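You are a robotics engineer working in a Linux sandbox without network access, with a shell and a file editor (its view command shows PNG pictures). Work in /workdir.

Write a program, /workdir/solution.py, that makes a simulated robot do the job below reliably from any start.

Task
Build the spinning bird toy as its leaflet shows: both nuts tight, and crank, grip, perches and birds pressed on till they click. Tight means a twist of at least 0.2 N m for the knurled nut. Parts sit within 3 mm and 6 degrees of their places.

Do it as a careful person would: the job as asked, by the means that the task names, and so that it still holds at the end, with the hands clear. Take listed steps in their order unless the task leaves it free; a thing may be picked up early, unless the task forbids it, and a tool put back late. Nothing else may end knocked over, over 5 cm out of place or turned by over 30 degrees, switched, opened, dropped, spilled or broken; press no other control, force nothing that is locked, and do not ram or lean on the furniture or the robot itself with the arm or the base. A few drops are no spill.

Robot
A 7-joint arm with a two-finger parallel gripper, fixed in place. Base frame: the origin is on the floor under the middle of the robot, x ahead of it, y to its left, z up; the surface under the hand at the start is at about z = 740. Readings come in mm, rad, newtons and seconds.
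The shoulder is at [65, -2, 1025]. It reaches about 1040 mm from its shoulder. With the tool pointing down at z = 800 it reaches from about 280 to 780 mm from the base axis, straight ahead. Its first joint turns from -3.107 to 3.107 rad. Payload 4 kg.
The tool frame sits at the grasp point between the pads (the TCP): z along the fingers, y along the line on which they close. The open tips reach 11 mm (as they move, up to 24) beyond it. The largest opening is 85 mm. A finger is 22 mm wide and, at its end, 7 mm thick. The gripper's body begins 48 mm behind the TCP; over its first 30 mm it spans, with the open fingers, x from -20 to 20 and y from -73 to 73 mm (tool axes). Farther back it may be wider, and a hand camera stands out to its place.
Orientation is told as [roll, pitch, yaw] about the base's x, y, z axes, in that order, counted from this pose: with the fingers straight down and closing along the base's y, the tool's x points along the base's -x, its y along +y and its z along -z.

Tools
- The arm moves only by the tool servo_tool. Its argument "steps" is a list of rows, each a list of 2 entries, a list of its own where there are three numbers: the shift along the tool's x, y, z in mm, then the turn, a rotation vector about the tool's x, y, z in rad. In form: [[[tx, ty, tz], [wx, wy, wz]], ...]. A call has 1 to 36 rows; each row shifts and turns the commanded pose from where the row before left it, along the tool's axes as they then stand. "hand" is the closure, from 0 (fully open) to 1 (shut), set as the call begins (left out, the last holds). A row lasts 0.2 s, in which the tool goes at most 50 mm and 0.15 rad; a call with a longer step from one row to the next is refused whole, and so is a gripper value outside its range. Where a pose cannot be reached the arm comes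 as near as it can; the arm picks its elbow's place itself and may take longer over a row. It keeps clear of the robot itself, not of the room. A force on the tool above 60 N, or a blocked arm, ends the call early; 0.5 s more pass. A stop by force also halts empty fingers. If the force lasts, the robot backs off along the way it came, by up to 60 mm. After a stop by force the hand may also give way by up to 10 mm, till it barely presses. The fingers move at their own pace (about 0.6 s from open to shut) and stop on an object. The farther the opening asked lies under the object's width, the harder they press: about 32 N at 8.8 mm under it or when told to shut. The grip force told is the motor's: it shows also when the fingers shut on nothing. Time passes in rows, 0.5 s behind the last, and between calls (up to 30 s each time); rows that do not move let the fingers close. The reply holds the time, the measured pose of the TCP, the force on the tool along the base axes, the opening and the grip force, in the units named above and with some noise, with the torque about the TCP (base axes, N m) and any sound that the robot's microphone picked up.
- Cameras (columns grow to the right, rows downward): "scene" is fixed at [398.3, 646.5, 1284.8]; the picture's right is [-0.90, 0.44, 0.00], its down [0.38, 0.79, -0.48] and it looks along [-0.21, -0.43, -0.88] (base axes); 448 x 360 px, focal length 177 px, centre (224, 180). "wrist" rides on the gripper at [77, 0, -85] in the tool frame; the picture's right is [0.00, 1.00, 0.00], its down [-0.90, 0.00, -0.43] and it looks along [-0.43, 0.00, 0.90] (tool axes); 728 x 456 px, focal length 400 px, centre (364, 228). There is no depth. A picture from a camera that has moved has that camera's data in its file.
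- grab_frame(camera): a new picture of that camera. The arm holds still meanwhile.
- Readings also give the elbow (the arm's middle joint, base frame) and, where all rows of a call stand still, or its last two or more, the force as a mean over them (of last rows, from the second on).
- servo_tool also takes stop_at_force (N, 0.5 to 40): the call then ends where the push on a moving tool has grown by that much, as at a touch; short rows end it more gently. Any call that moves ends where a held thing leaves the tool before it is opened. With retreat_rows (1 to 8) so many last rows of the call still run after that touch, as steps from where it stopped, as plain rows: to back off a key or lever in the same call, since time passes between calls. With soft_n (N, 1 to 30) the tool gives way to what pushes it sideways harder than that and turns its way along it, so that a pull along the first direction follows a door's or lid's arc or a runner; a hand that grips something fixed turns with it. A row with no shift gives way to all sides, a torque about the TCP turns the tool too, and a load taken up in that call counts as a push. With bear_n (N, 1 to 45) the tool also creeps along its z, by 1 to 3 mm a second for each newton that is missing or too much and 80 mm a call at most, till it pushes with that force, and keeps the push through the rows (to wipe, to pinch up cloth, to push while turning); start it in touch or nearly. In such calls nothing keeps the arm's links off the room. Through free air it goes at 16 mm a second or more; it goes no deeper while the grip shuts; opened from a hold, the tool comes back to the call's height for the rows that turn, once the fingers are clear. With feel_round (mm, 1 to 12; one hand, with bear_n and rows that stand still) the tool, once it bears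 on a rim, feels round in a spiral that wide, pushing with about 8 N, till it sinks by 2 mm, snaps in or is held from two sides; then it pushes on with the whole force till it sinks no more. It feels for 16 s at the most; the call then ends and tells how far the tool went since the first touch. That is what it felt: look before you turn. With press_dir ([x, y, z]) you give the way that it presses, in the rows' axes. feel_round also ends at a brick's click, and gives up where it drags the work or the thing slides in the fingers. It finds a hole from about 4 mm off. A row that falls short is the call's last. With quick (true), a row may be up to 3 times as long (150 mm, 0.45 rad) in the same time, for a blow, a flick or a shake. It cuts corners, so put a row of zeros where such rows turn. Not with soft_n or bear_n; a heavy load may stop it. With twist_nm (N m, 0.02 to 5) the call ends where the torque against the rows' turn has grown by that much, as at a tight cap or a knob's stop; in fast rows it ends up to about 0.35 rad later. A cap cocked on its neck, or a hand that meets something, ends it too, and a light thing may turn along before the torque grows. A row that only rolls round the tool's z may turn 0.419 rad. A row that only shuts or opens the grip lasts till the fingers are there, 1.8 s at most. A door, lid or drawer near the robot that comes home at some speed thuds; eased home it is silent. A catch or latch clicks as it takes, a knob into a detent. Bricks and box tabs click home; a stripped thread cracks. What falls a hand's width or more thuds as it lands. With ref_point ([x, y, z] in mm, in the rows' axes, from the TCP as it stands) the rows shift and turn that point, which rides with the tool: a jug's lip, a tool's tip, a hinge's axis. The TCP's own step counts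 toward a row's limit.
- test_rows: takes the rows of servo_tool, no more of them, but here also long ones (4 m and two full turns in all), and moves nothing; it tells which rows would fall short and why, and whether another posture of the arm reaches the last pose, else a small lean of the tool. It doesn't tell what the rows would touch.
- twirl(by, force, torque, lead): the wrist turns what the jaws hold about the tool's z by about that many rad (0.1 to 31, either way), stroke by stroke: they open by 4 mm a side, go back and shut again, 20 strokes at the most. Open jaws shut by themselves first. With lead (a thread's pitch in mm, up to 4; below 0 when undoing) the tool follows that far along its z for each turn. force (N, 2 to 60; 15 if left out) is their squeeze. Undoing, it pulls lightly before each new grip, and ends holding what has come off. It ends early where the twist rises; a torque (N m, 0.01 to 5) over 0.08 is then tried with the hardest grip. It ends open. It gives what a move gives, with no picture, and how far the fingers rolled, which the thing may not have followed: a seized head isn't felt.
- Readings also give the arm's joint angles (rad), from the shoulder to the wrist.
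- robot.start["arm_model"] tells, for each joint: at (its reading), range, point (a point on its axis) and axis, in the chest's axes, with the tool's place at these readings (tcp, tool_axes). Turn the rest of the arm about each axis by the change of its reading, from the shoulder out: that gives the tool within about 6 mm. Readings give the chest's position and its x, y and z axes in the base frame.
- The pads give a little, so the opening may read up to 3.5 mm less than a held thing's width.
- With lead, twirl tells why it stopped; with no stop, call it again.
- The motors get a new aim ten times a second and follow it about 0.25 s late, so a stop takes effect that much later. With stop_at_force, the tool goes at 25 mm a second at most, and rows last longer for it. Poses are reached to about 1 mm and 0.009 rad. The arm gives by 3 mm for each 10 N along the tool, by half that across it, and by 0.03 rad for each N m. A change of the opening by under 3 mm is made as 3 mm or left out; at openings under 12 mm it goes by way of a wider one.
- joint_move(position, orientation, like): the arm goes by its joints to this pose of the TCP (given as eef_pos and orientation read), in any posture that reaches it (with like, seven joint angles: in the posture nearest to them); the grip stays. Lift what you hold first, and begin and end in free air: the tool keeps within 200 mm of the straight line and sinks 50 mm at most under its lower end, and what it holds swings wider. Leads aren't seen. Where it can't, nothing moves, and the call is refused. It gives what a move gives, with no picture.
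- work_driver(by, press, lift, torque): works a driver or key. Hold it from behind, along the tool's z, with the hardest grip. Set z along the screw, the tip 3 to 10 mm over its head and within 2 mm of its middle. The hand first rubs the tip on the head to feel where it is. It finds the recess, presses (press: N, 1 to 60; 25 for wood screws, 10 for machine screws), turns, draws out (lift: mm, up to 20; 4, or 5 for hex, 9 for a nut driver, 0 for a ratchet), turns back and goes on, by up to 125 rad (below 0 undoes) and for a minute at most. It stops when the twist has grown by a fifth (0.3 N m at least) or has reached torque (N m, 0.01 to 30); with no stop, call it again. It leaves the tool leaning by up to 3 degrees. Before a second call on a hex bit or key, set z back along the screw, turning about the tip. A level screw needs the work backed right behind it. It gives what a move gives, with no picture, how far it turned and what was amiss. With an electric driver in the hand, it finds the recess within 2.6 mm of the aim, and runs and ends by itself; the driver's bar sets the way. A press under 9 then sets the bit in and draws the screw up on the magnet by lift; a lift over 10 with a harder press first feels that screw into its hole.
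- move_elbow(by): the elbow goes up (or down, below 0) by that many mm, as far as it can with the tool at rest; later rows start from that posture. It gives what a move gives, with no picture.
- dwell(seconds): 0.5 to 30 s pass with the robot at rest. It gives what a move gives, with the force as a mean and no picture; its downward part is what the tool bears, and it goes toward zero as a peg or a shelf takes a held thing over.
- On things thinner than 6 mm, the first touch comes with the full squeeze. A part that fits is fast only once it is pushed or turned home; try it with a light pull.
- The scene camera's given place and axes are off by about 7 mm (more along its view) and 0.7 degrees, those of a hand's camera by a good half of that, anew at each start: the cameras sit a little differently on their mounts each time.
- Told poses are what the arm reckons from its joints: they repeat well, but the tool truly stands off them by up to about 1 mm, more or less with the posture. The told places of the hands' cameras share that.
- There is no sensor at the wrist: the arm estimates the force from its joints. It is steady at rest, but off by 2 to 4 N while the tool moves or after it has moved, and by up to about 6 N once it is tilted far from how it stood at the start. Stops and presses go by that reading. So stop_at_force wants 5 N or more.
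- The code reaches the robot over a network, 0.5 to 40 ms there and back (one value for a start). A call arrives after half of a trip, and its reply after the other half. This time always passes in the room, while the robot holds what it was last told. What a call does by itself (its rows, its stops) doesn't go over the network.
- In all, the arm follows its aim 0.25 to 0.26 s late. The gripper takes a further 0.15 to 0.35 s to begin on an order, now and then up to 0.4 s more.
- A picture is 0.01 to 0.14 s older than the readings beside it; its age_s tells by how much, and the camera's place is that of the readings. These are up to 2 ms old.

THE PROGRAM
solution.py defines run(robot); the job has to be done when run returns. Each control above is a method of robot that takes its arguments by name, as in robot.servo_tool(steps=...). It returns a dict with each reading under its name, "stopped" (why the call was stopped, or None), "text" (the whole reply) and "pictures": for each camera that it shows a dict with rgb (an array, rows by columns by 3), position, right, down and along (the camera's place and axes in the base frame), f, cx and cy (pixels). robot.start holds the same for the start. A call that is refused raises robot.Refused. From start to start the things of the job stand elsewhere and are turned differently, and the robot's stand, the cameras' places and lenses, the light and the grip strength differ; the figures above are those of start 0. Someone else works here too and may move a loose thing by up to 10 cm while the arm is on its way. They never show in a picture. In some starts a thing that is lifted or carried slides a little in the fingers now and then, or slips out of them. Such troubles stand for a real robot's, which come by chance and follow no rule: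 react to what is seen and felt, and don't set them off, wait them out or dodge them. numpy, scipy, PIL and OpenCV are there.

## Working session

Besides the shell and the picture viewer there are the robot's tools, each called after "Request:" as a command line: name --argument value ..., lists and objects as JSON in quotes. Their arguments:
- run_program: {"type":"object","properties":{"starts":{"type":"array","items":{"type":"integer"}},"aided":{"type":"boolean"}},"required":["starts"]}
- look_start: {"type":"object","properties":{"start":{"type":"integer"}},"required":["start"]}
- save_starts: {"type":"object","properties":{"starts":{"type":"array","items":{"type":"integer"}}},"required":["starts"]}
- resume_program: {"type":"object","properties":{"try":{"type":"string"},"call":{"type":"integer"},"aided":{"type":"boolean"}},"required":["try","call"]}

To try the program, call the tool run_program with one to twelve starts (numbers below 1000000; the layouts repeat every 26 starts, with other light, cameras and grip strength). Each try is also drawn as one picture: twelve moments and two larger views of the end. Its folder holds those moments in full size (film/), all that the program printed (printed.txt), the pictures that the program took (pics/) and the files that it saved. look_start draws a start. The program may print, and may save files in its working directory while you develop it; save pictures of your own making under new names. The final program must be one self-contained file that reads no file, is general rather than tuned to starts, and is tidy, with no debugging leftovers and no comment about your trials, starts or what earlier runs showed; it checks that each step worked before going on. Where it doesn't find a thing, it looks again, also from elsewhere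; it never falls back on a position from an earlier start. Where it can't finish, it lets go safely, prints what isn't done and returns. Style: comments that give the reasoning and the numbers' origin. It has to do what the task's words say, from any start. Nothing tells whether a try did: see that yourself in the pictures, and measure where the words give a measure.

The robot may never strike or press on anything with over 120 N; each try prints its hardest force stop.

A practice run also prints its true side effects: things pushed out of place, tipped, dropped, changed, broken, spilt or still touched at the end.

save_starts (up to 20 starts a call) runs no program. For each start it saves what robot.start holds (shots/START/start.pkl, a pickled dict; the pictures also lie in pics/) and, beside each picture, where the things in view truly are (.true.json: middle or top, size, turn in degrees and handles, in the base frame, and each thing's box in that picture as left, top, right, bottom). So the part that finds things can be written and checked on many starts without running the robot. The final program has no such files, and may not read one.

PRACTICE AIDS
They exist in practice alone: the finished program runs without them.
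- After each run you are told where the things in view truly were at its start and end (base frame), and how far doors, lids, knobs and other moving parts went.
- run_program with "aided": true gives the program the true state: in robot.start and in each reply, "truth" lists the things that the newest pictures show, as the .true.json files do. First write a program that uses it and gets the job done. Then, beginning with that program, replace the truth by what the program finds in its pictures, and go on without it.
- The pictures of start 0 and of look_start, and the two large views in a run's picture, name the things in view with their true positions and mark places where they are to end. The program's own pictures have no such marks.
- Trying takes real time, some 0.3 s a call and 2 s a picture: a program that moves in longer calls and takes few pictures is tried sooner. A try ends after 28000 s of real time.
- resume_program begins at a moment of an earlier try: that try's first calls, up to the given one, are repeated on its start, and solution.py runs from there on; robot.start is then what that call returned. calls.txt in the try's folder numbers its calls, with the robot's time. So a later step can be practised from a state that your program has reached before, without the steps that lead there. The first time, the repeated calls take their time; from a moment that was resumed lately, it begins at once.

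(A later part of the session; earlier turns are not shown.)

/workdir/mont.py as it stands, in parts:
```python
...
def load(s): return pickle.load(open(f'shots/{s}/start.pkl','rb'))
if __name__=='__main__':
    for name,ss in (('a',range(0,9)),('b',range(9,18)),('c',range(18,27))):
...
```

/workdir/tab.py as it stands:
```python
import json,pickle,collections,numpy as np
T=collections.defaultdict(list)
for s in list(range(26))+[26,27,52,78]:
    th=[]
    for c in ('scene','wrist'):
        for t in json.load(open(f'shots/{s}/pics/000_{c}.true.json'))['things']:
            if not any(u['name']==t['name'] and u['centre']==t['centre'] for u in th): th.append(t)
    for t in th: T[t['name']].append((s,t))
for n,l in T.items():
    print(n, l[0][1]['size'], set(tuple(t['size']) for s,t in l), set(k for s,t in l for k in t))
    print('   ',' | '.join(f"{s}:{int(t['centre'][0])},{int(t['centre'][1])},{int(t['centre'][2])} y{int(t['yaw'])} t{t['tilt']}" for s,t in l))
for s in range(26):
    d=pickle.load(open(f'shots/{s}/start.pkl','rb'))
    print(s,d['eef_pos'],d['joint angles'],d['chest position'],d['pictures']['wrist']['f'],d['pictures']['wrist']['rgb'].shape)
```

```bash
cd /workdir; ls -R runs/004_start18 | head -60; head -30 runs/004_start18/printed.txt; cat runs/004_start18/calls.txt | head
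```

```text
runs/004_start18:
calls.txt
film
film.png
pics
printed.txt
solution.py

runs/004_start18/film:
00_0s.png
01_0s.png
02_8s.png
03_8s.png
04_8s.png
05_8s.png
06_13s.png
07_13s.png
08_13s.png
09_13s.png
10_18s.png
11_18s.png

runs/004_start18/pics:
000_scene.json
000_scene.png
000_wrist.json
000_wrist.png
002_wrist.json
002_wrist.png
004_wrist.json
004_wrist.png
007_wrist.json
007_wrist.png
009_wrist.json
009_wrist.png
011_wrist.json
011_wrist.png
013_wrist.json
013_wrist.png
016_wrist.json
016_wrist.png
018_wrist.json
018_wrist.png
020_wrist.json
020_wrist.png
022_wrist.json
022_wrist.png
/workdir/runs/004_start18 ['.link', 'solution.py', 'printed.txt', 'pics'] True solution.py 3.13.15 (main, Aug  5 2026, 12:25:43) [GCC 15.3.0] ['Refused', 'start']
time: 2.0
eef_pos: [586.8, 379.6, 1069.1]
orientation: [-0.002, -0.436, 0.805]
ft_force: [-0.2, -1.3, -1.2]
torque: [0.19, -0.08, -0.08]
grip_width: 85.1
grip_force: 0.1
joint angles: [0.197, 0.625, -0.75, 1.161, 0.447, 1.066, 3.061]
elbow: [299.0, 41.0, 1369.1]
joints allow a turn about the tool's z of: [6.283, -0.175]
chest position: [0.0, 0.0, 1024.8]
chest axes: [[1.0, 0.0, 0.0], [0.0, 1.0, 0.0], [0.0, 0.0, 1.0]] []
want [ 586.69357039  379.06374205 1069.93508243]
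taken
time: 4.7
eef_pos: [622.7, 581.9, 1021.3]
orientation: [-0.002, -0.438, 0.803]
ft_force: [1.6, 0.0, -0.2]
torque: [-0.03, 0.03, -0.01]
grip_width: 85.1
grip_force: 0.0
joint angles: [0.747, 1.162, -1.028, 0.157, 1.016, 1.457, 3.058]
elbow: [347.1, 254.9, 1197.2]
out of reach, approached as far as the arm can: row 6 (row 6: joint 7 at its end (1 is at the shoulder); short by 26.0 mm and 0.0 rad)
joints allow a turn about the tool's z of: [6.109, 0.0]
chest position: [0.0, 0.0, 1024.8]
chest axes: [[1.0, 0.0, 0.0], [0.0, 1.0, 0.0], [0.0, 0.0, 1.0]] []
want [ 626.72459383  607.65943047 1014.82026334]
taken
1 2.0 s servo_tool
2 2.0 s grab_frame
3 4.7 s servo_tool
4 4.8 s grab_frame
5 7.7 s servo_tool
6 7.8 s grab_frame
7 8.7 s servo_tool
8 8.7 s grab_frame
9 10.2 s servo_tool
10 10.2 s grab_frame
```

View /workdir/runs/004_start18/pics/002_wrist.png

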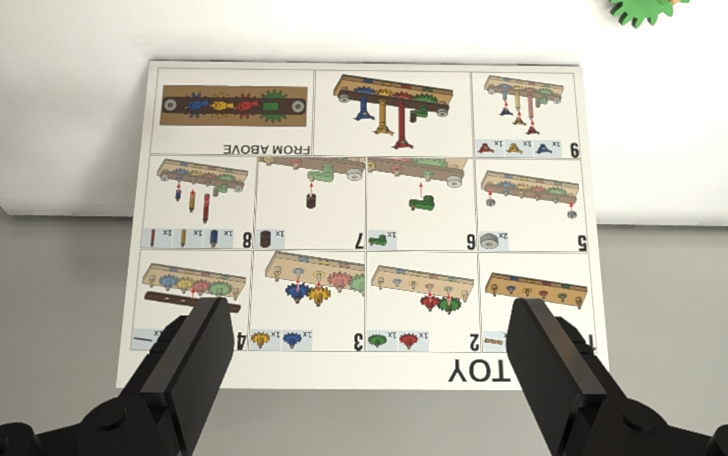

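```bash
cd /workdir; python3 -c "
import cv2,numpy as np
f=lambda n:cv2.imread(f'runs/004_start18/pics/{n:03d}_wrist.png')
cv2.imwrite('v/l1.png',np.vstack([np.hstack([f(4),f(7)]),np.hstack([f(9),f(11)])]))
cv2.imwrite('v/l2.png',np.vstack([np.hstack([f(13),f(16)]),np.hstack([f(18),f(20)]),np.hstack([f(22),f(22)*0])]))
"
```

```text
(no output)
```

View /workdir/v/l1.png

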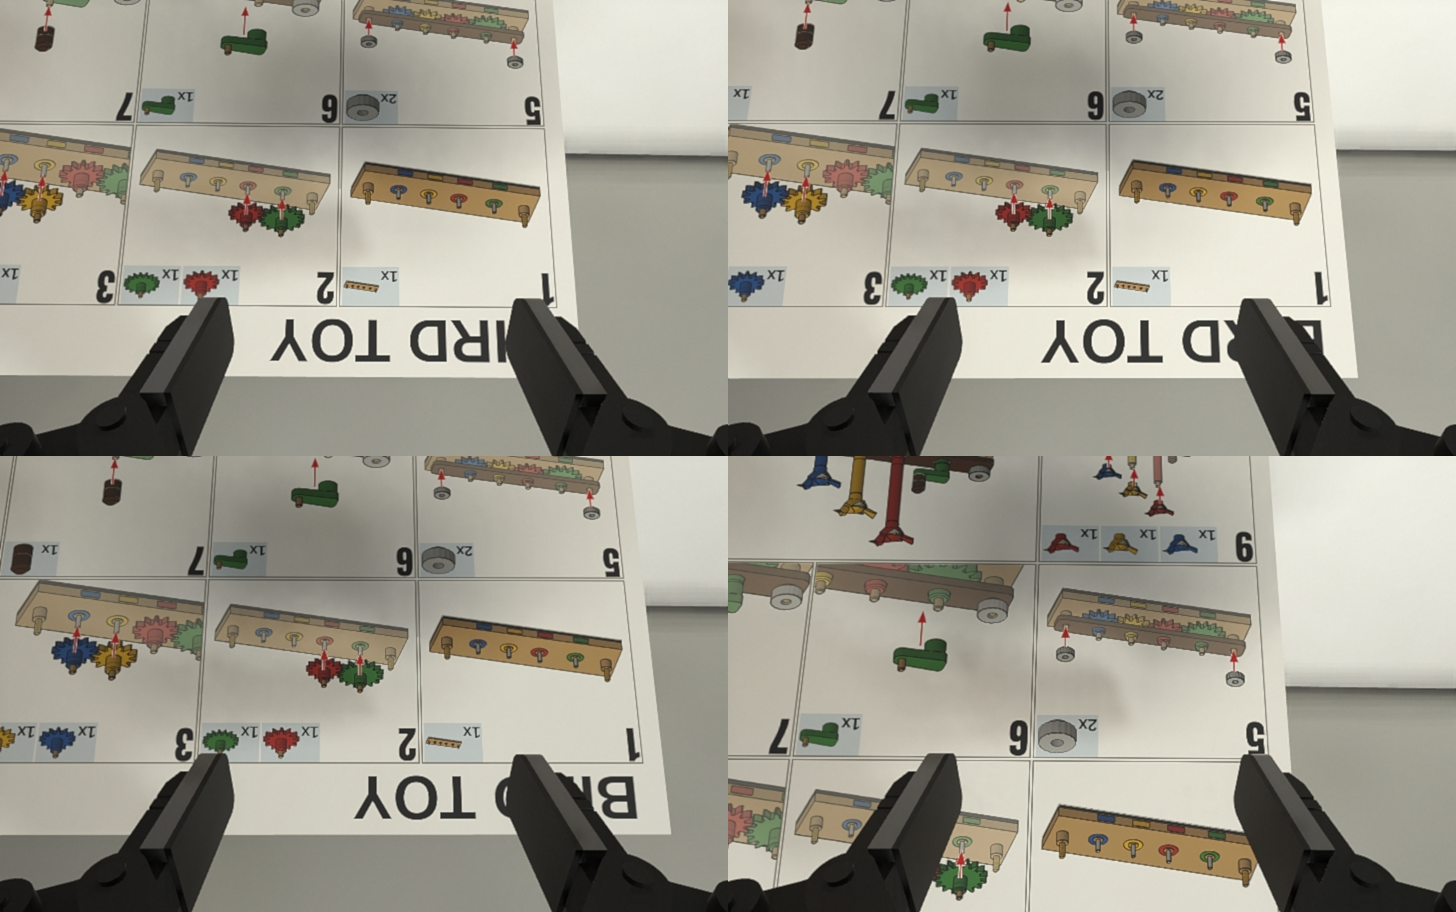

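View /workdir/v/l2.png

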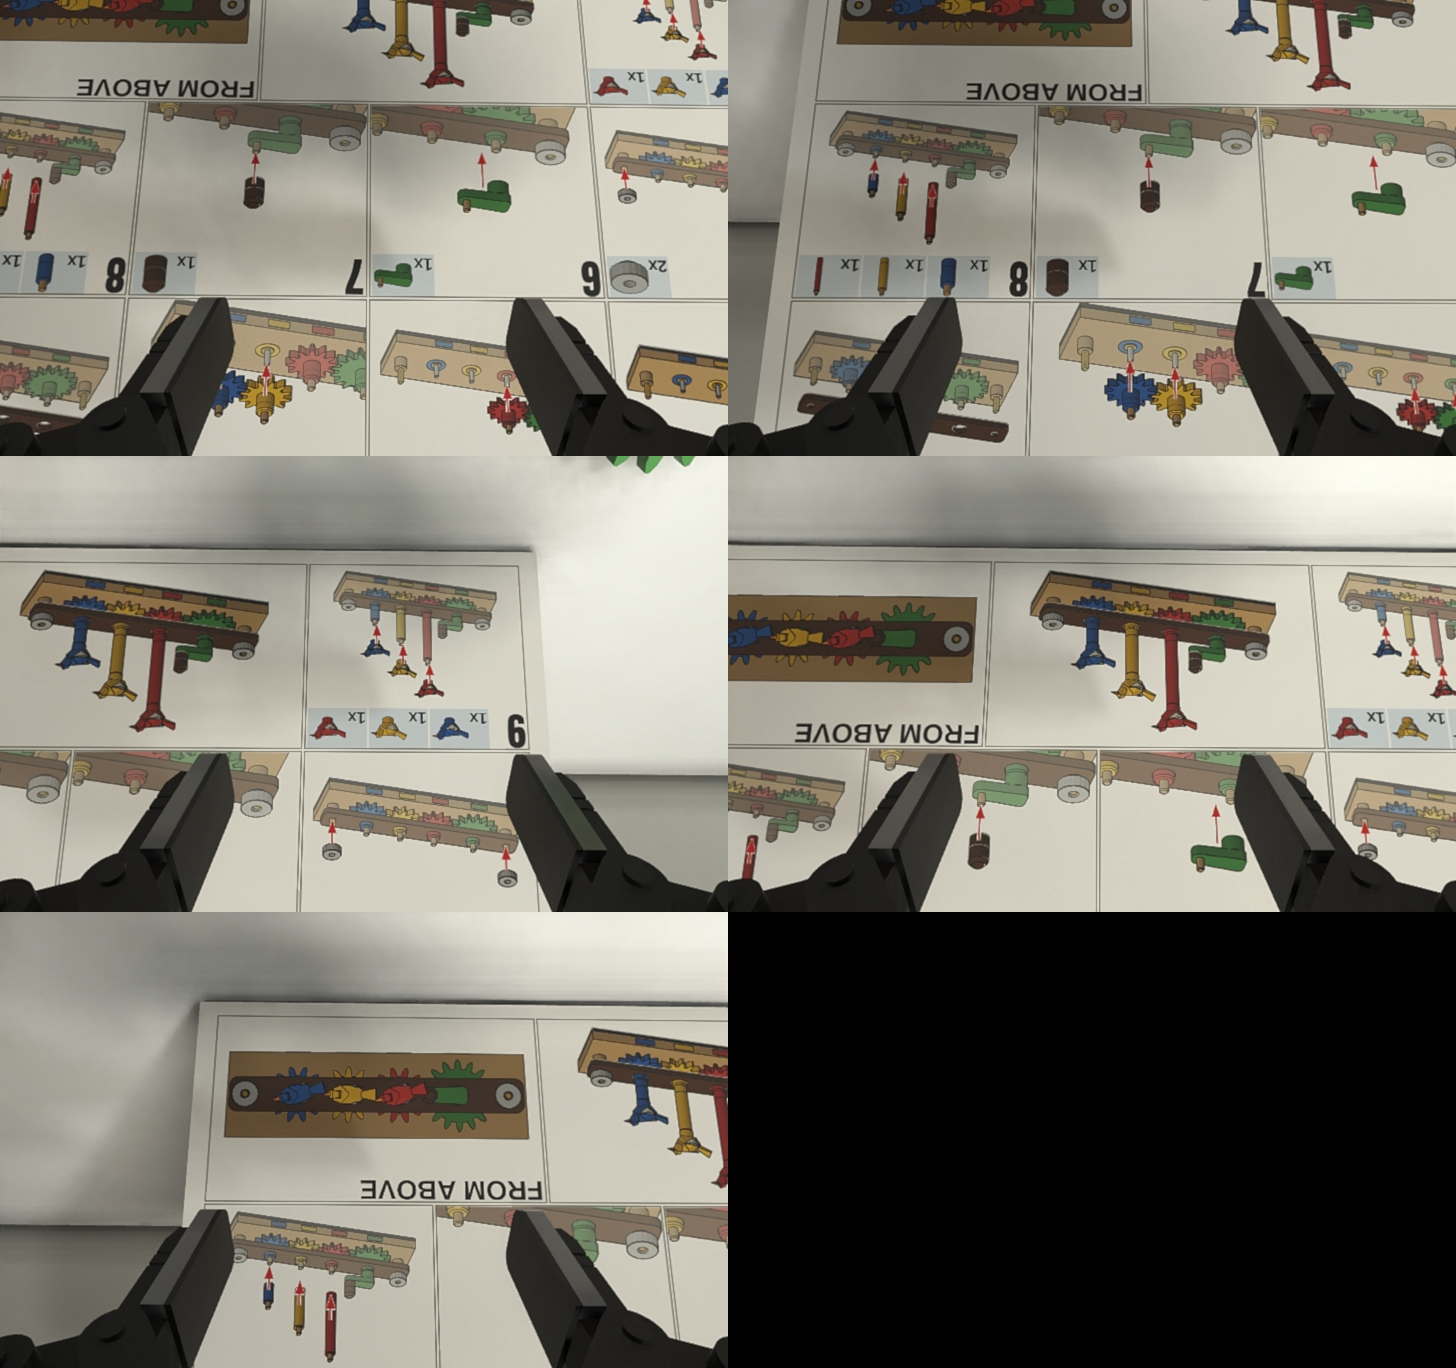

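```bash
cd /workdir
cat > dev0.py <<'E'
import numpy as np, os, sys, pickle
from scipy.spatial.transform import Rotation as Rot
R0=np.diag([-1.,1,-1])
CAM=np.array([77.,0,-85]); 
def Rz(a): return Rot.from_euler('z',a).as_matrix()
def Ry(a): return Rot.from_euler('y',a).as_matrix()
def Rx(a): return Rot.from_euler('x',a).as_matrix()
class A:
    def __init__(s,r): s.r=r; s.last=r.start; s.pics=[]
    def pose(s): return np.array(s.last['eef_pos']), Rot.from_euler('xyz',s.last['orientation']).as_matrix()@R0
    def go(s,p,R,**k):
        p0,Ra=s.pose(); rv=Rot.from_matrix(Ra.T@R).as_rotvec()
        n=int(max(1,np.ceil(np.linalg.norm(p-p0)/40),np.ceil(np.linalg.norm(rv)/0.14)))
        rows=[]
        for i in range(n):
            Ri=Ra@Rot.from_rotvec(rv*i/n).as_matrix()
            rows.append([list(Ri.T@(p-p0)/n),list(rv/n)])
        s.last=s.r.servo_tool(steps=rows,**k)
        if np.linalg.norm(s.pose()[0]-p)>3: print('SHORT',s.last['text'])
    def jm(s,p,R,j7=None):
        az=np.arctan2(p[1],p[0]); e=Rot.from_matrix(R@R0).as_euler('xyz')
        x=R@np.array([0,1.,0]); yaw=np.arctan2(-x[0],x[1])
        if j7 is None: j7=(yaw-az)%(2*np.pi)-np.pi
        s.last=s.r.joint_move(position=list(map(float,p)),orientation=list(map(float,e)),like=[az,0.6,0,1.5,0,1.0,j7])
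        print('jm',s.last['time'],s.last['joint angles'],np.round(s.pose()[0]-p,1))
    def snap(s,tag=''):
        r=s.r.grab_frame(camera='wrist'); pic=r['pictures']['wrist']; pic=dict(pic); pic['tag']=tag; pic['eef']=s.pose(); pic['truth']=r.get('truth'); pic['q']=s.last['joint angles']; s.pics.append(pic); return r
    def view(s,target,yaw,pitch,dist,tag=''):
        # pitch: camera's lean from straight down
        R=Rz(yaw)@Ry(-(pitch-np.radians(25.5)))@R0
        along=R@np.array([-.431,0,.902])
        p=np.array(target)-along*dist-R@CAM
        try:
            p0,R1=s.pose()
            if np.linalg.norm(p0-p)>60 or Rot.from_matrix(R1.T@R).magnitude()>0.7:
                s.go(np.array([p0[0],p0[1],max(p0[2],930)]),R1)
                s.jm(np.array([p[0],p[1],max(p[2],930)]),R)
            s.go(p,R)
            s.last=s.r.dwell(seconds=0.5)
            s.snap(tag)
        except s.r.Refused as e: print('refused',tag,e)
E
cat > solution.py <<'E'
import sys; sys.path.insert(0,'/workdir')
from dev0 import *
def run(robot):
    a=A(robot); rad=np.radians
    print(list(robot.start.keys()))
    a.view((430,359,770),rad(224),0,300,'base top')
    print(a.last.keys())
    d=np.array([np.cos(rad(-46)),np.sin(rad(-46)),0])
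    for u in (-100,0,100):
        a.view(np.array((430,359,780))+u*d,rad(224),0,170,f'base top {u}')
    for u in (-100,0,100):
        a.view(np.array((430,359,785))+u*d,rad(224),rad(60),170,f'base side {u}')
    a.view((337,269,765),rad(224),0,200,'bridge top')
    a.view((337,269,765),rad(224),rad(55),200,'bridge side')
    for n,c in dict(gg=(165,609,768),rg=(145,432,768),nut=(247,474,757)).items():
        a.view(c,rad(224),0,150,n+' top'); a.view(c,rad(224),rad(65),130,n+' side')
    pickle.dump(a.pics,open('pics.pkl','wb'))
E
```

```text
(no output)
```

Request:
run_program --starts '[1]' --aided true

```text
start 1: the program ran to its end; ended at 73 s after 57 calls; force stops 0; side effects: none; picture: runs/005_start1/film.png
truly, at the start (base frame, mm): toy base middle [430.0, 359.0, 778.0], turned -46.0 degrees; green gear middle [165.0, 609.0, 768.0], turned -77.0 degrees; red gear middle [145.0, 432.0, 768.0], turned 143.0 degrees; yellow gear middle [289.0, 742.0, 758.0], turned -94.0 degrees; blue gear middle [329.0, 630.0, 768.0], turned -166.0 degrees; gear bridge middle [337.0, 269.0, 761.0], turned -46.0 degrees; knurled nut middle [247.0, 474.0, 757.0], turned -173.0 degrees; knurled nut middle [273.0, 411.0, 757.0], turned -12.0 degrees; green crank middle [653.0, 291.0, 758.0], turned -43.0 degrees; crank grip middle [732.0, 147.0, 758.0], turned 72.0 degrees; red perch middle [623.0, 254.0, 805.0], turned -46.0 degrees; red bird middle [576.0, 149.0, 759.0], turned -56.0 degrees; yellow perch middle [569.0, 201.0, 787.0], turned -46.0 degrees; yellow bird middle [492.0, 420.0, 759.0], turned -101.0 degrees; blue perch middle [608.0, 32.0, 757.0], turned 78.0 degrees; blue bird middle [648.0, 117.0, 759.0], turned -170.0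 degrees
truly, at the end (base frame, mm): toy base middle [430.0, 359.0, 778.0], turned -46.0 degrees; green gear middle [165.0, 609.0, 768.0], turned -77.0 degrees; red gear middle [145.0, 432.0, 768.0], turned 143.0 degrees; yellow gear middle [289.0, 742.0, 758.0], turned -94.0 degrees; blue gear middle [329.0, 630.0, 768.0], turned -166.0 degrees; gear bridge middle [337.0, 269.0, 761.0], turned -46.0 degrees; knurled nut middle [247.0, 474.0, 757.0], turned -173.0 degrees; knurled nut middle [273.0, 411.0, 757.0], turned -12.0 degrees; red perch middle [623.0, 254.0, 805.0], turned -46.0 degrees; yellow perch middle [569.0, 201.0, 787.0], turned -46.0 degrees; yellow bird middle [492.0, 420.0, 759.0], turned -101.0 degrees; grey work board middle [398.0, 328.0, 751.0], turned -46.0 degrees; bird toy leaflet middle [596.0, 652.0, 873.0], turned -43.0 degrees
['stopped', 'text', 'time', 'eef_pos', 'orientation', 'ft_force', 'torque', 'grip_width', 'grip_force', 'joint angles', 'elbow', 'chest position', 'chest axes', 'truth', 'pictures', 'arm_model']
jm 9.9 [0.386, 0.283, -0.476, 1.977, 0.332, 0.483, -0.307] [ 0.  -0.5  0.1]
dict_keys(['stopped', 'text', 'time', 'eef_pos', 'orientation', 'ft_force', 'mean force', 'torque', 'grip_width', 'grip_force', 'joint angles', 'elbow', 'chest position', 'chest axes', 'truth', 'pictures'])
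jm 14.5 [0.906, 0.335, -0.182, 1.991, 0.461, 0.431, -0.677] [-0.3  0.1 -0.7]
jm 22.0 [1.208, 0.318, 0.557, 2.054, -0.497, 0.412, 0.478] [-0.3 -0.   0.4]
jm 27.4 [0.7, 0.323, 0.269, 2.007, -0.518, 0.44, 0.737] [ 0.6 -0.2  0.5]
refused base side -100 it found no way there; nothing moved
refused base side 0 it found no way there; nothing moved
refused base side 100 it found no way there; nothing moved
jm 36.2 [0.265, 0.045, -0.508, 2.379, 0.073, 0.276, -0.065] [ 0.1 -0.7  0.6]
jm 44.6 [0.754, 0.801, -0.031, 1.155, 0.017, 1.7, -0.01] [-0.1  0.1  0.2]
jm 51.7 [1.716, 0.578, 0.188, 1.56, 0.325, 0.726, -1.016] [-0.2  0.7 -0.2]
refused gg side it found no way there; nothing moved
refused rg top it found no way there; nothing moved
jm 60.6 [1.011, 0.923, -0.4, 1.073, -0.049, 1.775, -0.585] [ 0.6 -0.   0.4]
jm 69.0 [1.637, 0.332, 0.323, 1.998, 0.309, 0.475, -0.834] [-0.6  0.4 -0.2]
refused nut side it found no way there; nothing moved
```

```bash
cd /workdir; cat > sheet.py <<'E'
import pickle,sys,cv2,numpy as np
def sheet(ims,out,cols=2):
    h=max(i.shape[0] for i in ims); w=max(i.shape[1] for i in ims)
    ims=[cv2.copyMakeBorder(i,0,h-i.shape[0],0,w-i.shape[1],0) for i in ims]
    while len(ims)%cols: ims.append(ims[0]*0)
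    cv2.imwrite(out,np.vstack([np.hstack(ims[i:i+cols]) for i in range(0,len(ims),cols)]))
def lab(p):
    im=np.ascontiguousarray(p['rgb'][:,:,::-1]).copy(); cv2.putText(im,p.get('tag',''),(5,18),0,0.6,(0,255,255),1); return im
if __name__=='__main__':
    P=pickle.load(open(sys.argv[1]+'/pics.pkl','rb'))
    idx=[int(x) for x in sys.argv[2].split(',')] if len(sys.argv)>2 else range(len(P))
    print([(i,p['tag']) for i,p in enumerate(P)])
    sheet([lab(P[i]) for i in idx],'v/s.png')
E
python3 sheet.py runs/005_start1; python3 -c "
import pickle
P=pickle.load(open('runs/005_start1/pics.pkl','rb'))
print(P[0]['truth'])
"
```

```text
[(0, 'base top'), (1, 'base top -100'), (2, 'base top 0'), (3, 'base top 100'), (4, 'bridge top'), (5, 'bridge side'), (6, 'gg top'), (7, 'rg side'), (8, 'nut top')]
[{'name': 'toy base', 'centre': [430.0, 359.0, 778.0], 'size': [286.0, 84.0, 56.0], 'yaw': -46.0, 'tilt': 0, 'foot_top_z': [750.0, 806.0]}, {'name': 'green gear', 'centre': [165.0, 609.0, 768.0], 'size': [71.0, 71.0, 37.0], 'yaw': -77.0, 'tilt': 0, 'foot_top_z': [750.0, 787.0]}, {'name': 'red gear', 'centre': [145.0, 432.0, 768.0], 'size': [55.0, 55.0, 37.0], 'yaw': 143.0, 'tilt': 0, 'foot_top_z': [750.0, 787.0]}, {'name': 'yellow gear', 'centre': [289.0, 742.0, 758.0], 'size': [55.0, 55.0, 37.0], 'yaw': -94.0, 'tilt': 0, 'foot_top_z': [740.0, 777.0]}, {'name': 'blue gear', 'centre': [329.0, 630.0, 768.0], 'size': [55.0, 55.0, 37.0], 'yaw': -166.0, 'tilt': 0, 'foot_top_z': [750.0, 787.0]}, {'name': 'gear bridge', 'centre': [337.0, 269.0, 761.0], 'size': [282.0, 34.0, 8.0], 'yaw': -46.0, 'tilt': 0, 'foot_top_z': [757.0, 765.0]}, {'name': 'knurled nut', 'centre': [247.0, 474.0, 757.0], 'size': [26.0, 26.0, 14.0], 'yaw': -173.0, 'tilt': 0, 'foot_top_z': [750.0, 764.0]}, {'name': 'knurled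 nut', 'centre': [273.0, 411.0, 757.0], 'size': [26.0, 26.0, 14.0], 'yaw': -12.0, 'tilt': 0, 'foot_top_z': [750.0, 764.0]}, {'name': 'green crank', 'centre': [653.0, 291.0, 758.0], 'size': [44.0, 18.0, 31.0], 'yaw': -43.0, 'tilt': 90, 'foot_top_z': [748.0, 769.0]}, {'name': 'red perch', 'centre': [623.0, 254.0, 805.0], 'size': [15.0, 15.0, 110.0], 'yaw': -46.0, 'tilt': 0, 'foot_top_z': [750.0, 860.0]}, {'name': 'red bird', 'centre': [576.0, 149.0, 759.0], 'size': [46.0, 18.0, 32.0], 'yaw': -56.0, 'tilt': 87, 'foot_top_z': [749.0, 769.0]}, {'name': 'yellow perch', 'centre': [569.0, 201.0, 787.0], 'size': [15.0, 15.0, 75.0], 'yaw': -46.0, 'tilt': 0, 'foot_top_z': [750.0, 825.0]}, {'name': 'yellow bird', 'centre': [492.0, 420.0, 759.0], 'size': [46.0, 18.0, 32.0], 'yaw': -101.0, 'tilt': 87, 'foot_top_z': [749.0, 769.0]}, {'name': 'grey work board', 'centre': [398.0, 328.0, 751.0], 'size': [860.0, 330.0, 23.0], 'yaw': -46.0, 'tilt': 0, 'foot_top_z': [740.0, 763.0]}, {'name': 'bird toy leaflet', 'centre': [596.0, 652.0, 873.0], 'size': [420.0, 193.0, 265.0], 'yaw': -43.0, 'tilt': 0, 'foot_top_z': [740.0, 1005.0]}]
```

View /workdir/v/s.png

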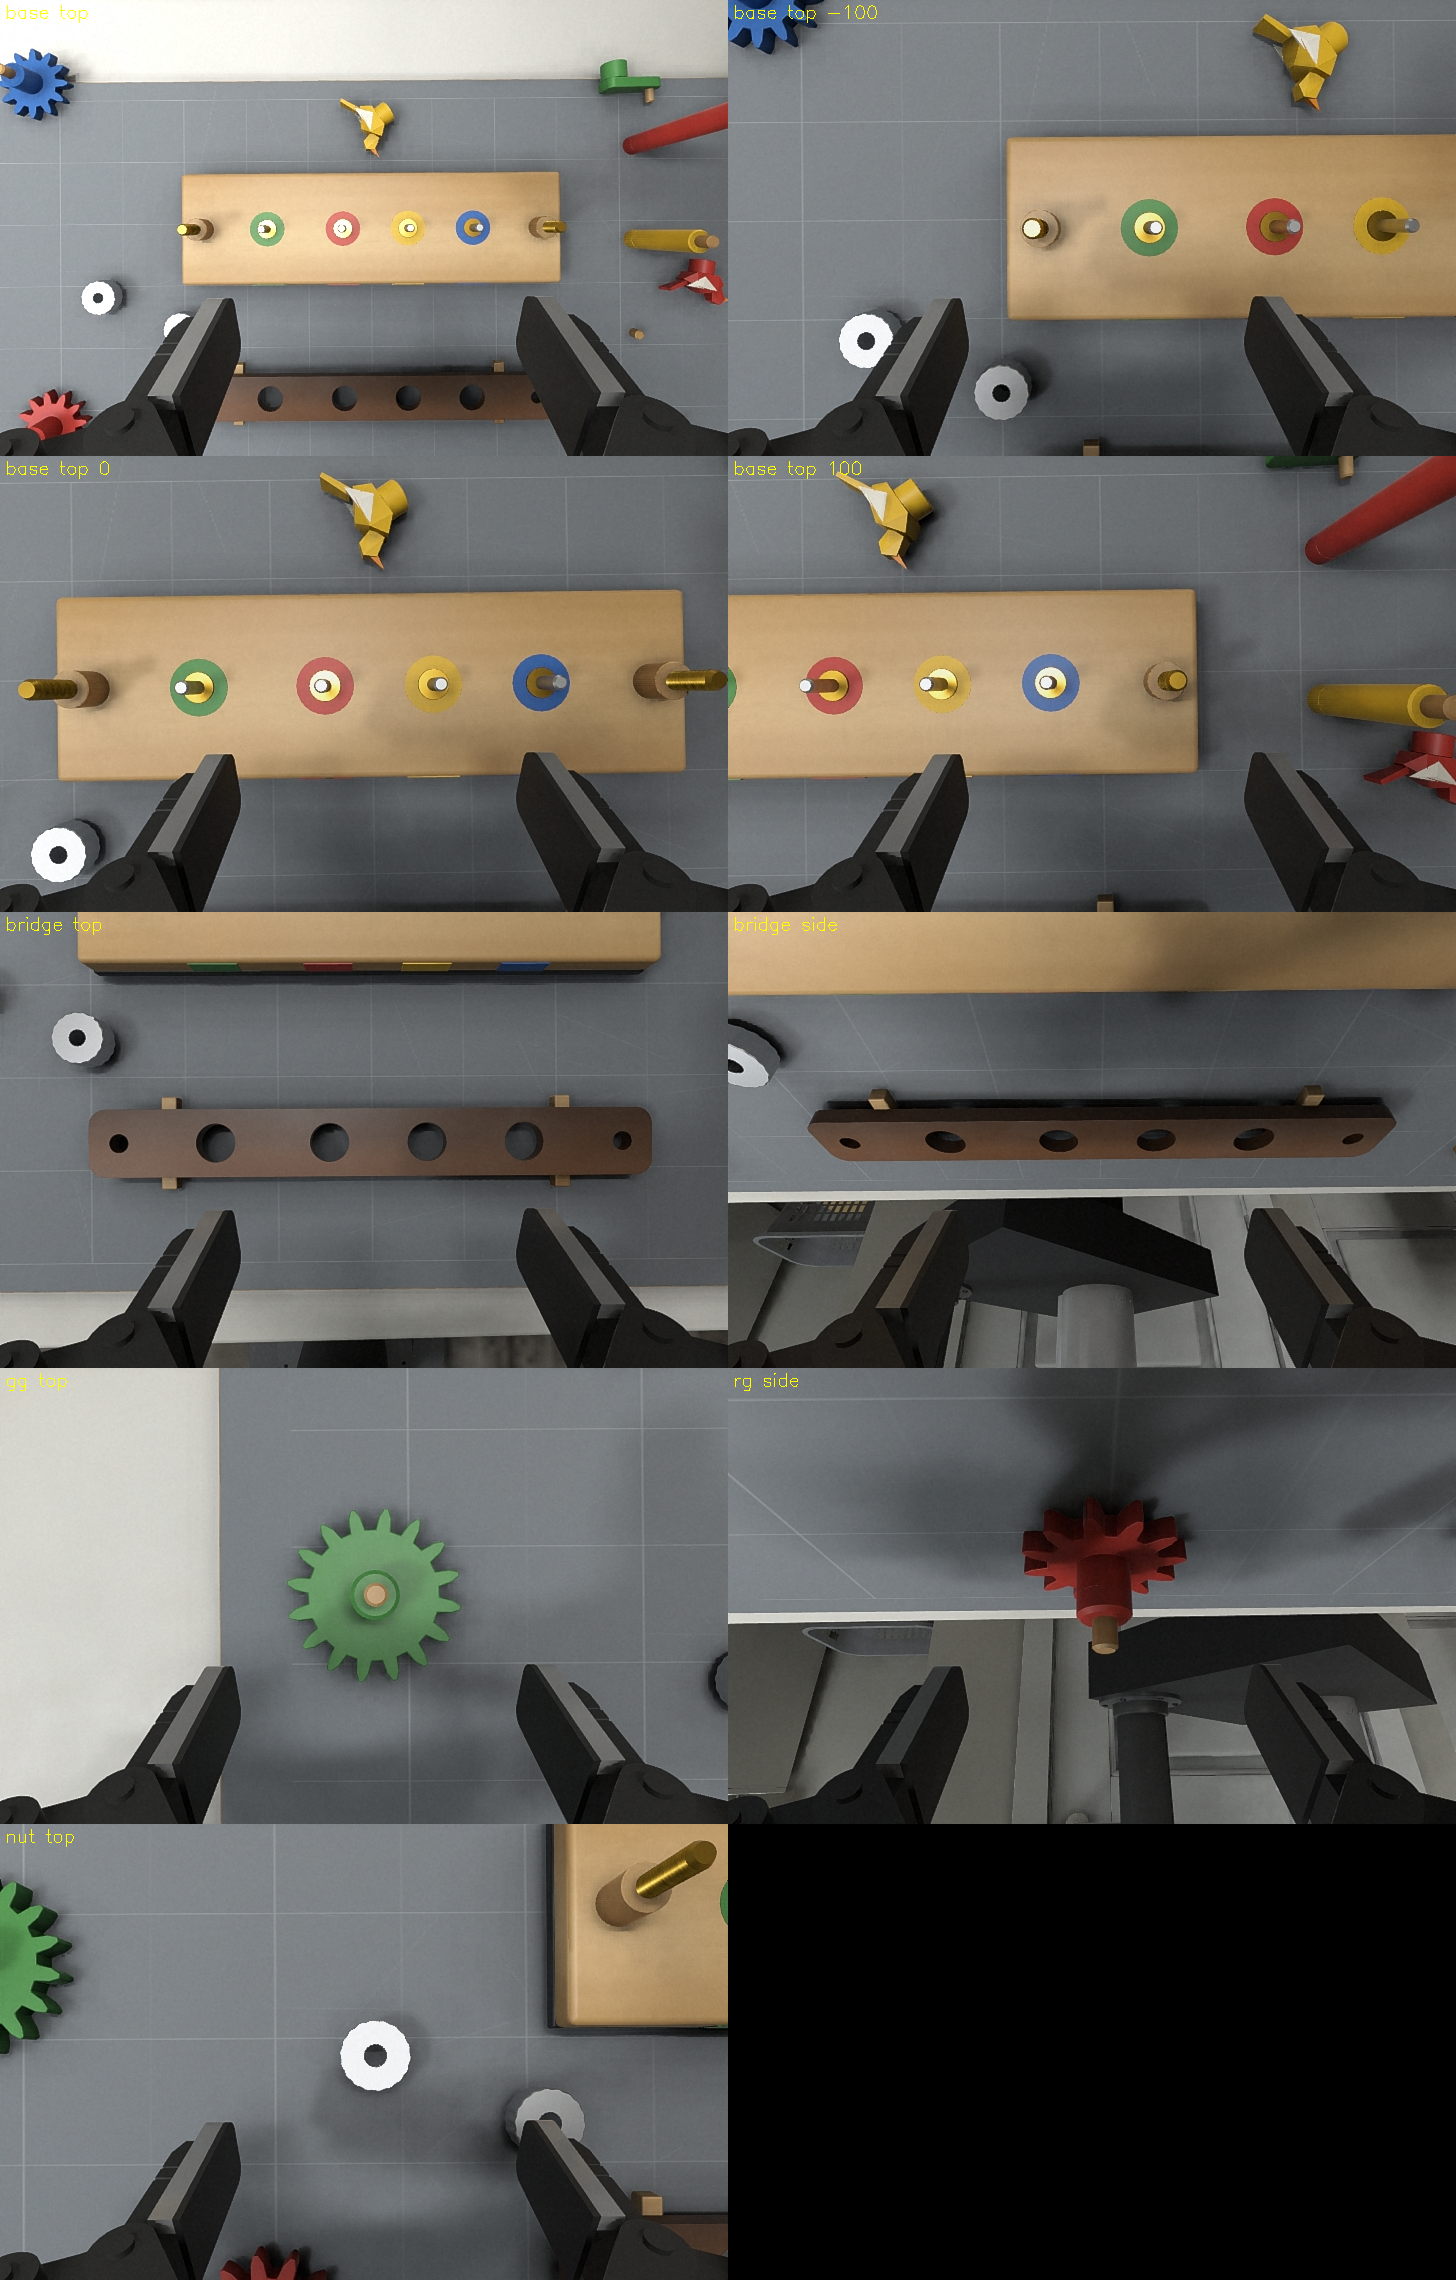

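```bash
cd /workdir; cat > solution.py <<'E'
import sys; sys.path.insert(0,'/workdir')
from dev0 import *
def run(robot):
    a=A(robot); rad=np.radians
    T={t['name']:t for t in robot.start['truth']}
    for n,c in {'crank':(473,63,757)}.items(): pass
    P=dict(crank=(450,153,758),bbird=(402,185,759),ybird=(734,-2,759))
    for n in ('crank','bbird'):
        c=np.array(P[n])
        a.view(c,rad(200),0,135,n+' top')
        for y in (70,140,200,260,330):
            a.view(c,rad(y),rad(55),135,n+f' side {y}')
    a.view((669,166,757),rad(200),0,150,'blue perch')
    pickle.dump(a.pics,open('pics.pkl','wb'))
E
```

```text
(no output)
```

Request:
run_program --starts '[21]' --aided true

```text
start 21: the program ran to its end; ended at 108 s after 65 calls; force stops 0; side effects: none; picture: runs/006_start21/film.png
truly, at the start (base frame, mm): toy base middle [499.0, 377.0, 778.0], turned 150.0 degrees; green gear middle [246.0, 480.0, 768.0], turned -110.0 degrees; red gear middle [522.0, 540.0, 766.0], turned 135.0 degrees; yellow gear middle [231.0, 618.0, 768.0], turned -29.0 degrees; blue gear middle [383.0, 706.0, 763.0], turned 87.0 degrees; gear bridge middle [425.0, 268.0, 761.0], turned -45.0 degrees; knurled nut middle [268.0, 714.0, 757.0], turned 172.0 degrees; knurled nut middle [406.0, 629.0, 757.0], turned -45.0 degrees; green crank middle [450.0, 153.0, 758.0], turned 3.0 degrees; red perch middle [711.0, 256.0, 805.0], turned -45.0 degrees; red bird middle [754.0, 213.0, 759.0], turned 116.0 degrees; yellow perch middle [658.0, 203.0, 787.0], turned -45.0 degrees; yellow bird middle [734.0, -2.0, 759.0], turned -25.0 degrees; blue perch middle [669.0, 166.0, 757.0], turned 143.0 degrees; blue bird middle [402.0, 185.0, 759.0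], turned 78.0 degrees; grey work board middle [485.0, 328.0, 751.0], turned -45.0 degrees
truly, at the end (base frame, mm): toy base middle [499.0, 377.0, 778.0], turned 150.0 degrees; green gear middle [246.0, 480.0, 768.0], turned -110.0 degrees; red gear middle [522.0, 540.0, 766.0], turned 135.0 degrees; yellow gear middle [231.0, 618.0, 768.0], turned -29.0 degrees; blue gear middle [383.0, 706.0, 763.0], turned 87.0 degrees; gear bridge middle [425.0, 268.0, 761.0], turned -45.0 degrees; knurled nut middle [268.0, 714.0, 757.0], turned 172.0 degrees; knurled nut middle [406.0, 629.0, 757.0], turned -45.0 degrees; green crank middle [450.0, 153.0, 758.0], turned 3.0 degrees; crank grip middle [714.0, 178.0, 758.0], turned 36.0 degrees; red perch middle [711.0, 256.0, 805.0], turned -45.0 degrees; red bird middle [754.0, 213.0, 759.0], turned 116.0 degrees; yellow perch middle [658.0, 203.0, 787.0], turned -45.0 degrees; blue perch middle [669.0, 166.0, 757.0], turned 143.0 degrees; blue bird middle [402.0, 185.0, 759.0], turned 78.0 degrees; grey work board middle [485.0, 328.0, 751.0], turned -45.0 degrees
jm 9.6 [-0.195, 0.145, -0.641, 2.29, 0.394, 0.311, -0.421] [-0.4  0.   0.2]
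jm 18.3 [-0.323, 0.328, -0.433, 2.084, -0.593, 0.618, -1.532] [ 0.2  0.6 -0.1]
jm 25.1 [-0.044, 0.639, -0.244, 1.504, -0.248, 1.358, -0.78] [ 0.4  0.1 -0.3]
jm 31.8 [0.351, 0.754, -0.026, 1.25, 0.005, 1.649, -0.026] [ 0.4  0.2 -0.3]
jm 38.5 [0.714, 0.632, 0.143, 1.494, 0.283, 1.393, 0.71] [-0.1 -0.1 -0.4]
jm 45.3 [1.042, 0.316, 0.391, 2.077, 0.607, 0.672, 1.473] [0.2 0.5 0.2]
jm 56.1 [0.093, 0.066, -0.527, 2.36, 0.466, 0.326, -0.674] [0.3 0.  0.6]
SHORT time: 61.6
eef_pos: [372.7, 175.2, 795.5]
orientation: [-0.002, 0.443, -2.793]
ft_force: [0.4, 0.3, 3.3]
torque: [0.1, 0.54, 0.29]
grip_width: 85.1
grip_force: 0.1
joint angles: [-0.225, 1.255, -1.499, 2.534, 1.861, 1.447, -2.018]
elbow: [445.0, -100.1, 1162.0]
out of reach, approached as far as the arm can: row 4 (row 4: joint 4 at its end (1 is at the shoulder); short by 13.0 mm and 0.0 rad)
joints allow a turn about the tool's z of: [1.047, -5.236]
chest position: [0.0, -0.1, 1024.7]
chest axes: [[1.0, 0.0, 0.0], [0.0, 1.0, 0.0], [0.0, 0.0, 1.0]]
jm 70.4 [-0.347, 0.255, -0.571, 2.206, -0.625, 0.529, -1.592] [ 0.5 -0.3  0.5]
jm 77.3 [0.079, 0.548, -0.155, 1.663, -0.337, 1.276, -0.771] [ 0.7  0.  -0.5]
jm 83.5 [0.394, 0.689, -0.099, 1.384, -0.007, 1.58, -0.14] [-0.   0.3  0.3]
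jm 90.2 [0.81, 0.599, 0.117, 1.555, 0.257, 1.405, 0.599] [-0.1 -0.2  0.3]
jm 96.8 [1.134, 0.288, 0.298, 2.107, 0.635, 0.757, 1.302] [-0.   0.   0.1]
jm 105.4 [-0.005, 0.552, -0.363, 1.655, 0.3, 0.534, -0.143] [0.2 0.  0.6]
```

```bash
cd /workdir; python3 -c "
from sheet import *
P=pickle.load(open('runs/006_start21/pics.pkl','rb'))
ims=[]
for p in P:
    im=np.ascontiguousarray(p['rgb'][228-100:228+100,364-110:364+120,::-1]); im=cv2.resize(im,None,fx=1.8,fy=1.8,interpolation=cv2.INTER_CUBIC)
    cv2.putText(im,p['tag'],(5,18),0,0.6,(0,255,255),1); ims.append(im)
sheet(ims[:12],'v/s.png',3)
cv2.imwrite('v/t.png',lab(P[-1]))
"
```

```text
(no output)
```

View /workdir/v/s.png

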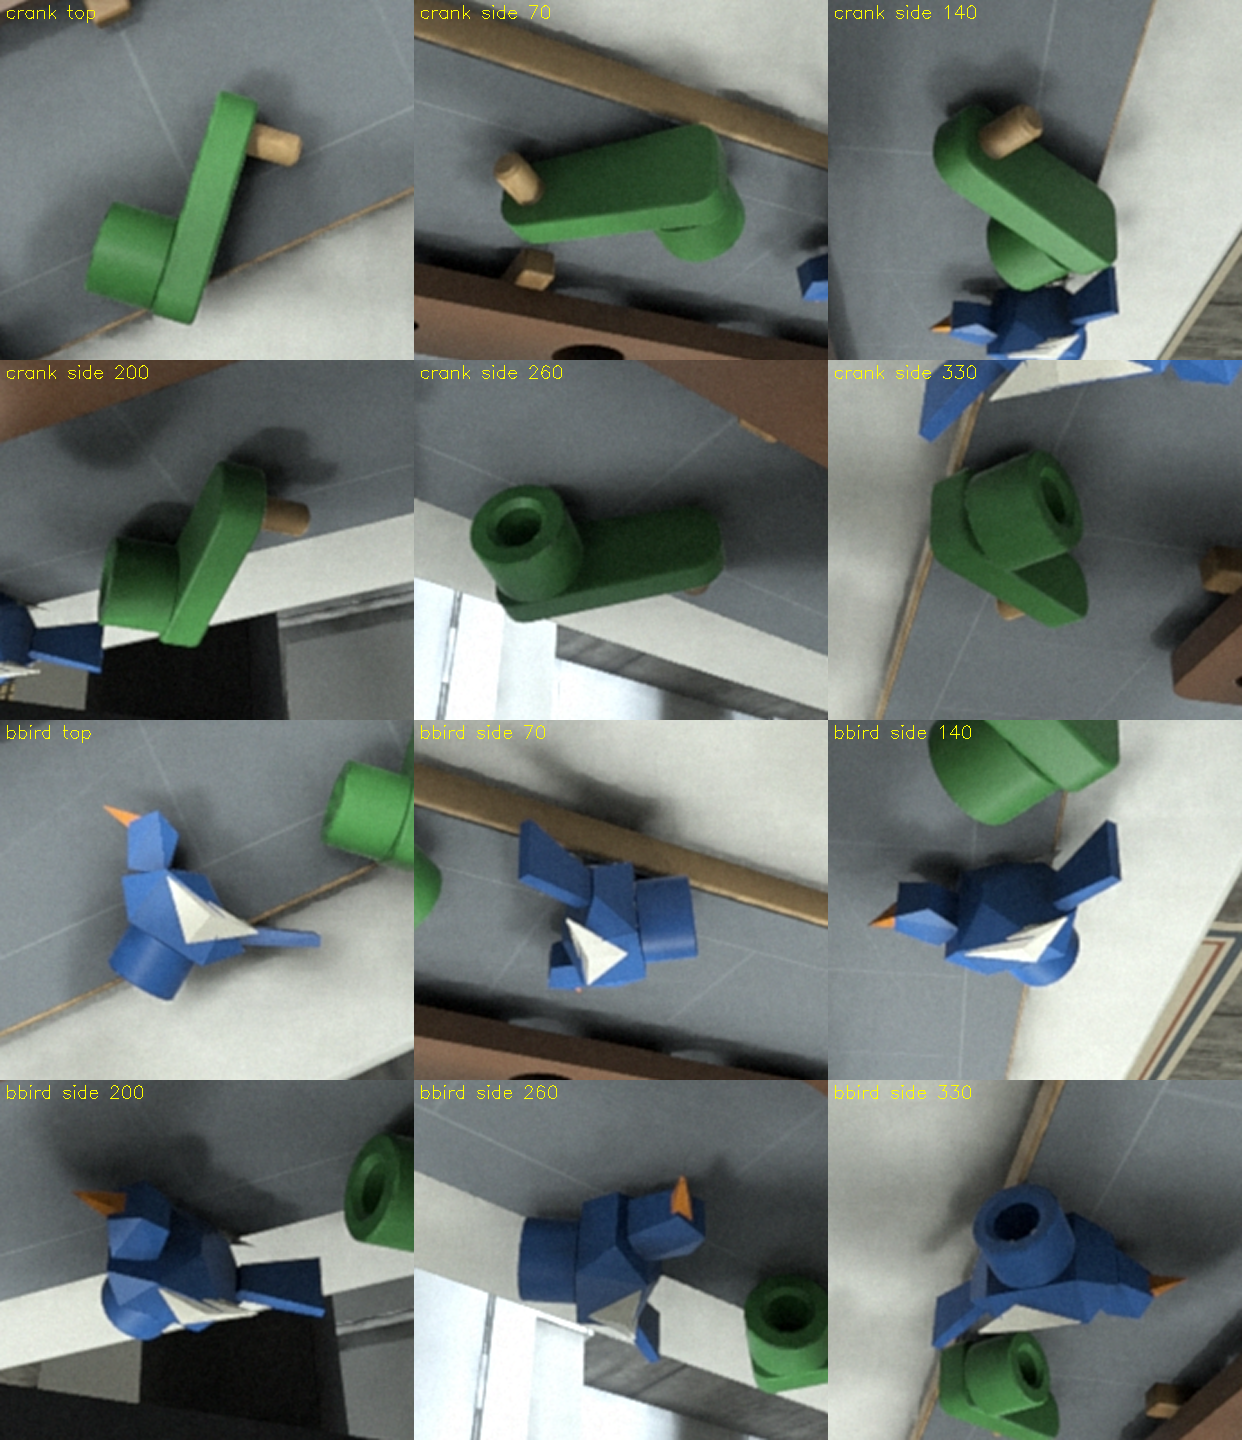

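View /workdir/v/t.png

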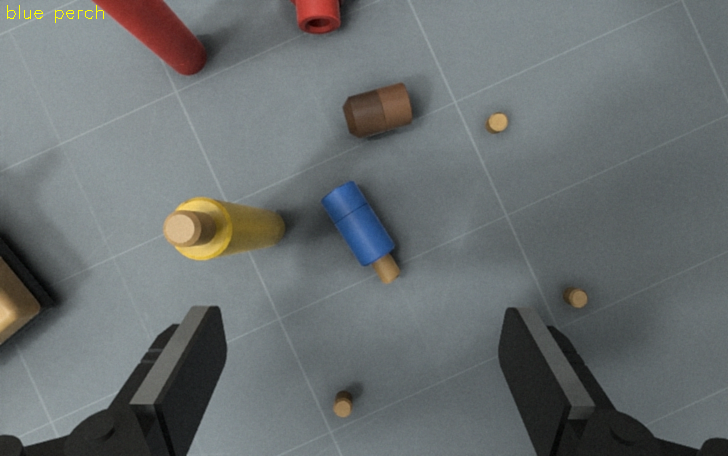

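```bash
cd /workdir; cat > solution.py <<'E'
import sys,time; sys.path.insert(0,'/workdir')
from dev0 import *
def run(robot):
    a=A(robot); rad=np.radians
    c=np.array([453,294,770.])
    t=time.time()
    R=Rz(rad(217))@R0
    a.jm(np.array([490,330,900.]),R); print('t jm',time.time()-t)
    def err(p,R):
        q,Q=a.pose(); return np.round(q-p,2), np.round(Rot.from_matrix(Q@R.T).as_rotvec()*1000,1)
    p=np.array([490,330,900.])
    for i in range(4):
        t=time.time(); a.go(p,R); print('corr',err(p,R),a.last['time'],time.time()-t)
    for i in range(3):
        a.last=robot.servo_tool(steps=[[[0,0,0],[0,0,0]]]); print('zero',err(p,R),a.last['time'])
    for i in range(8):
        a.last=robot.servo_tool(steps=[[[0.3,0,0],[0,0,0]]]); print('0.3',err(p,R))
    for i in range(5):
        a.last=robot.servo_tool(steps=[[[0,0,10],[0,0,0]]]); print('z10',err(p,R))
    for h in (0.1,0.2,0.3,0.4,0.5,0.6,0.7,0.8,0.9,1.0,0.8,0.6,0.0):
        t=time.time(); a.last=robot.servo_tool(steps=[[[0,0,0],[0,0,0]]],hand=h); print(h,a.last['grip_width'],a.last['grip_force'],a.last['time'],time.time()-t)
        if h in (0.3,0.6,0.8,1.0): t=time.time(); a.snap(f'hand {h}'); print('snap',time.time()-t)
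    print(robot.test_rows(steps=[[[0,0,10],[0,0,0]]]))
    print(robot.test_rows(steps=[[[-600,0,10],[0,0,0]],[[0,0,0],[0,0,3.1]]]))
    for y,pt,d in ((217,0,200),(217,25,200),(217,45,200),(127,25,220),(127,0,260),(70,25,220),(70,50,200),(307,25,220),(307,45,220),(360,25,200),(360,55,190),(170,25,260),(260,10,160)):
        a.view(c,rad(y),rad(pt),d,f'{y} {pt} {d}')
    pickle.dump(a.pics,open('pics.pkl','wb'))
E
```

```text
(no output)
```

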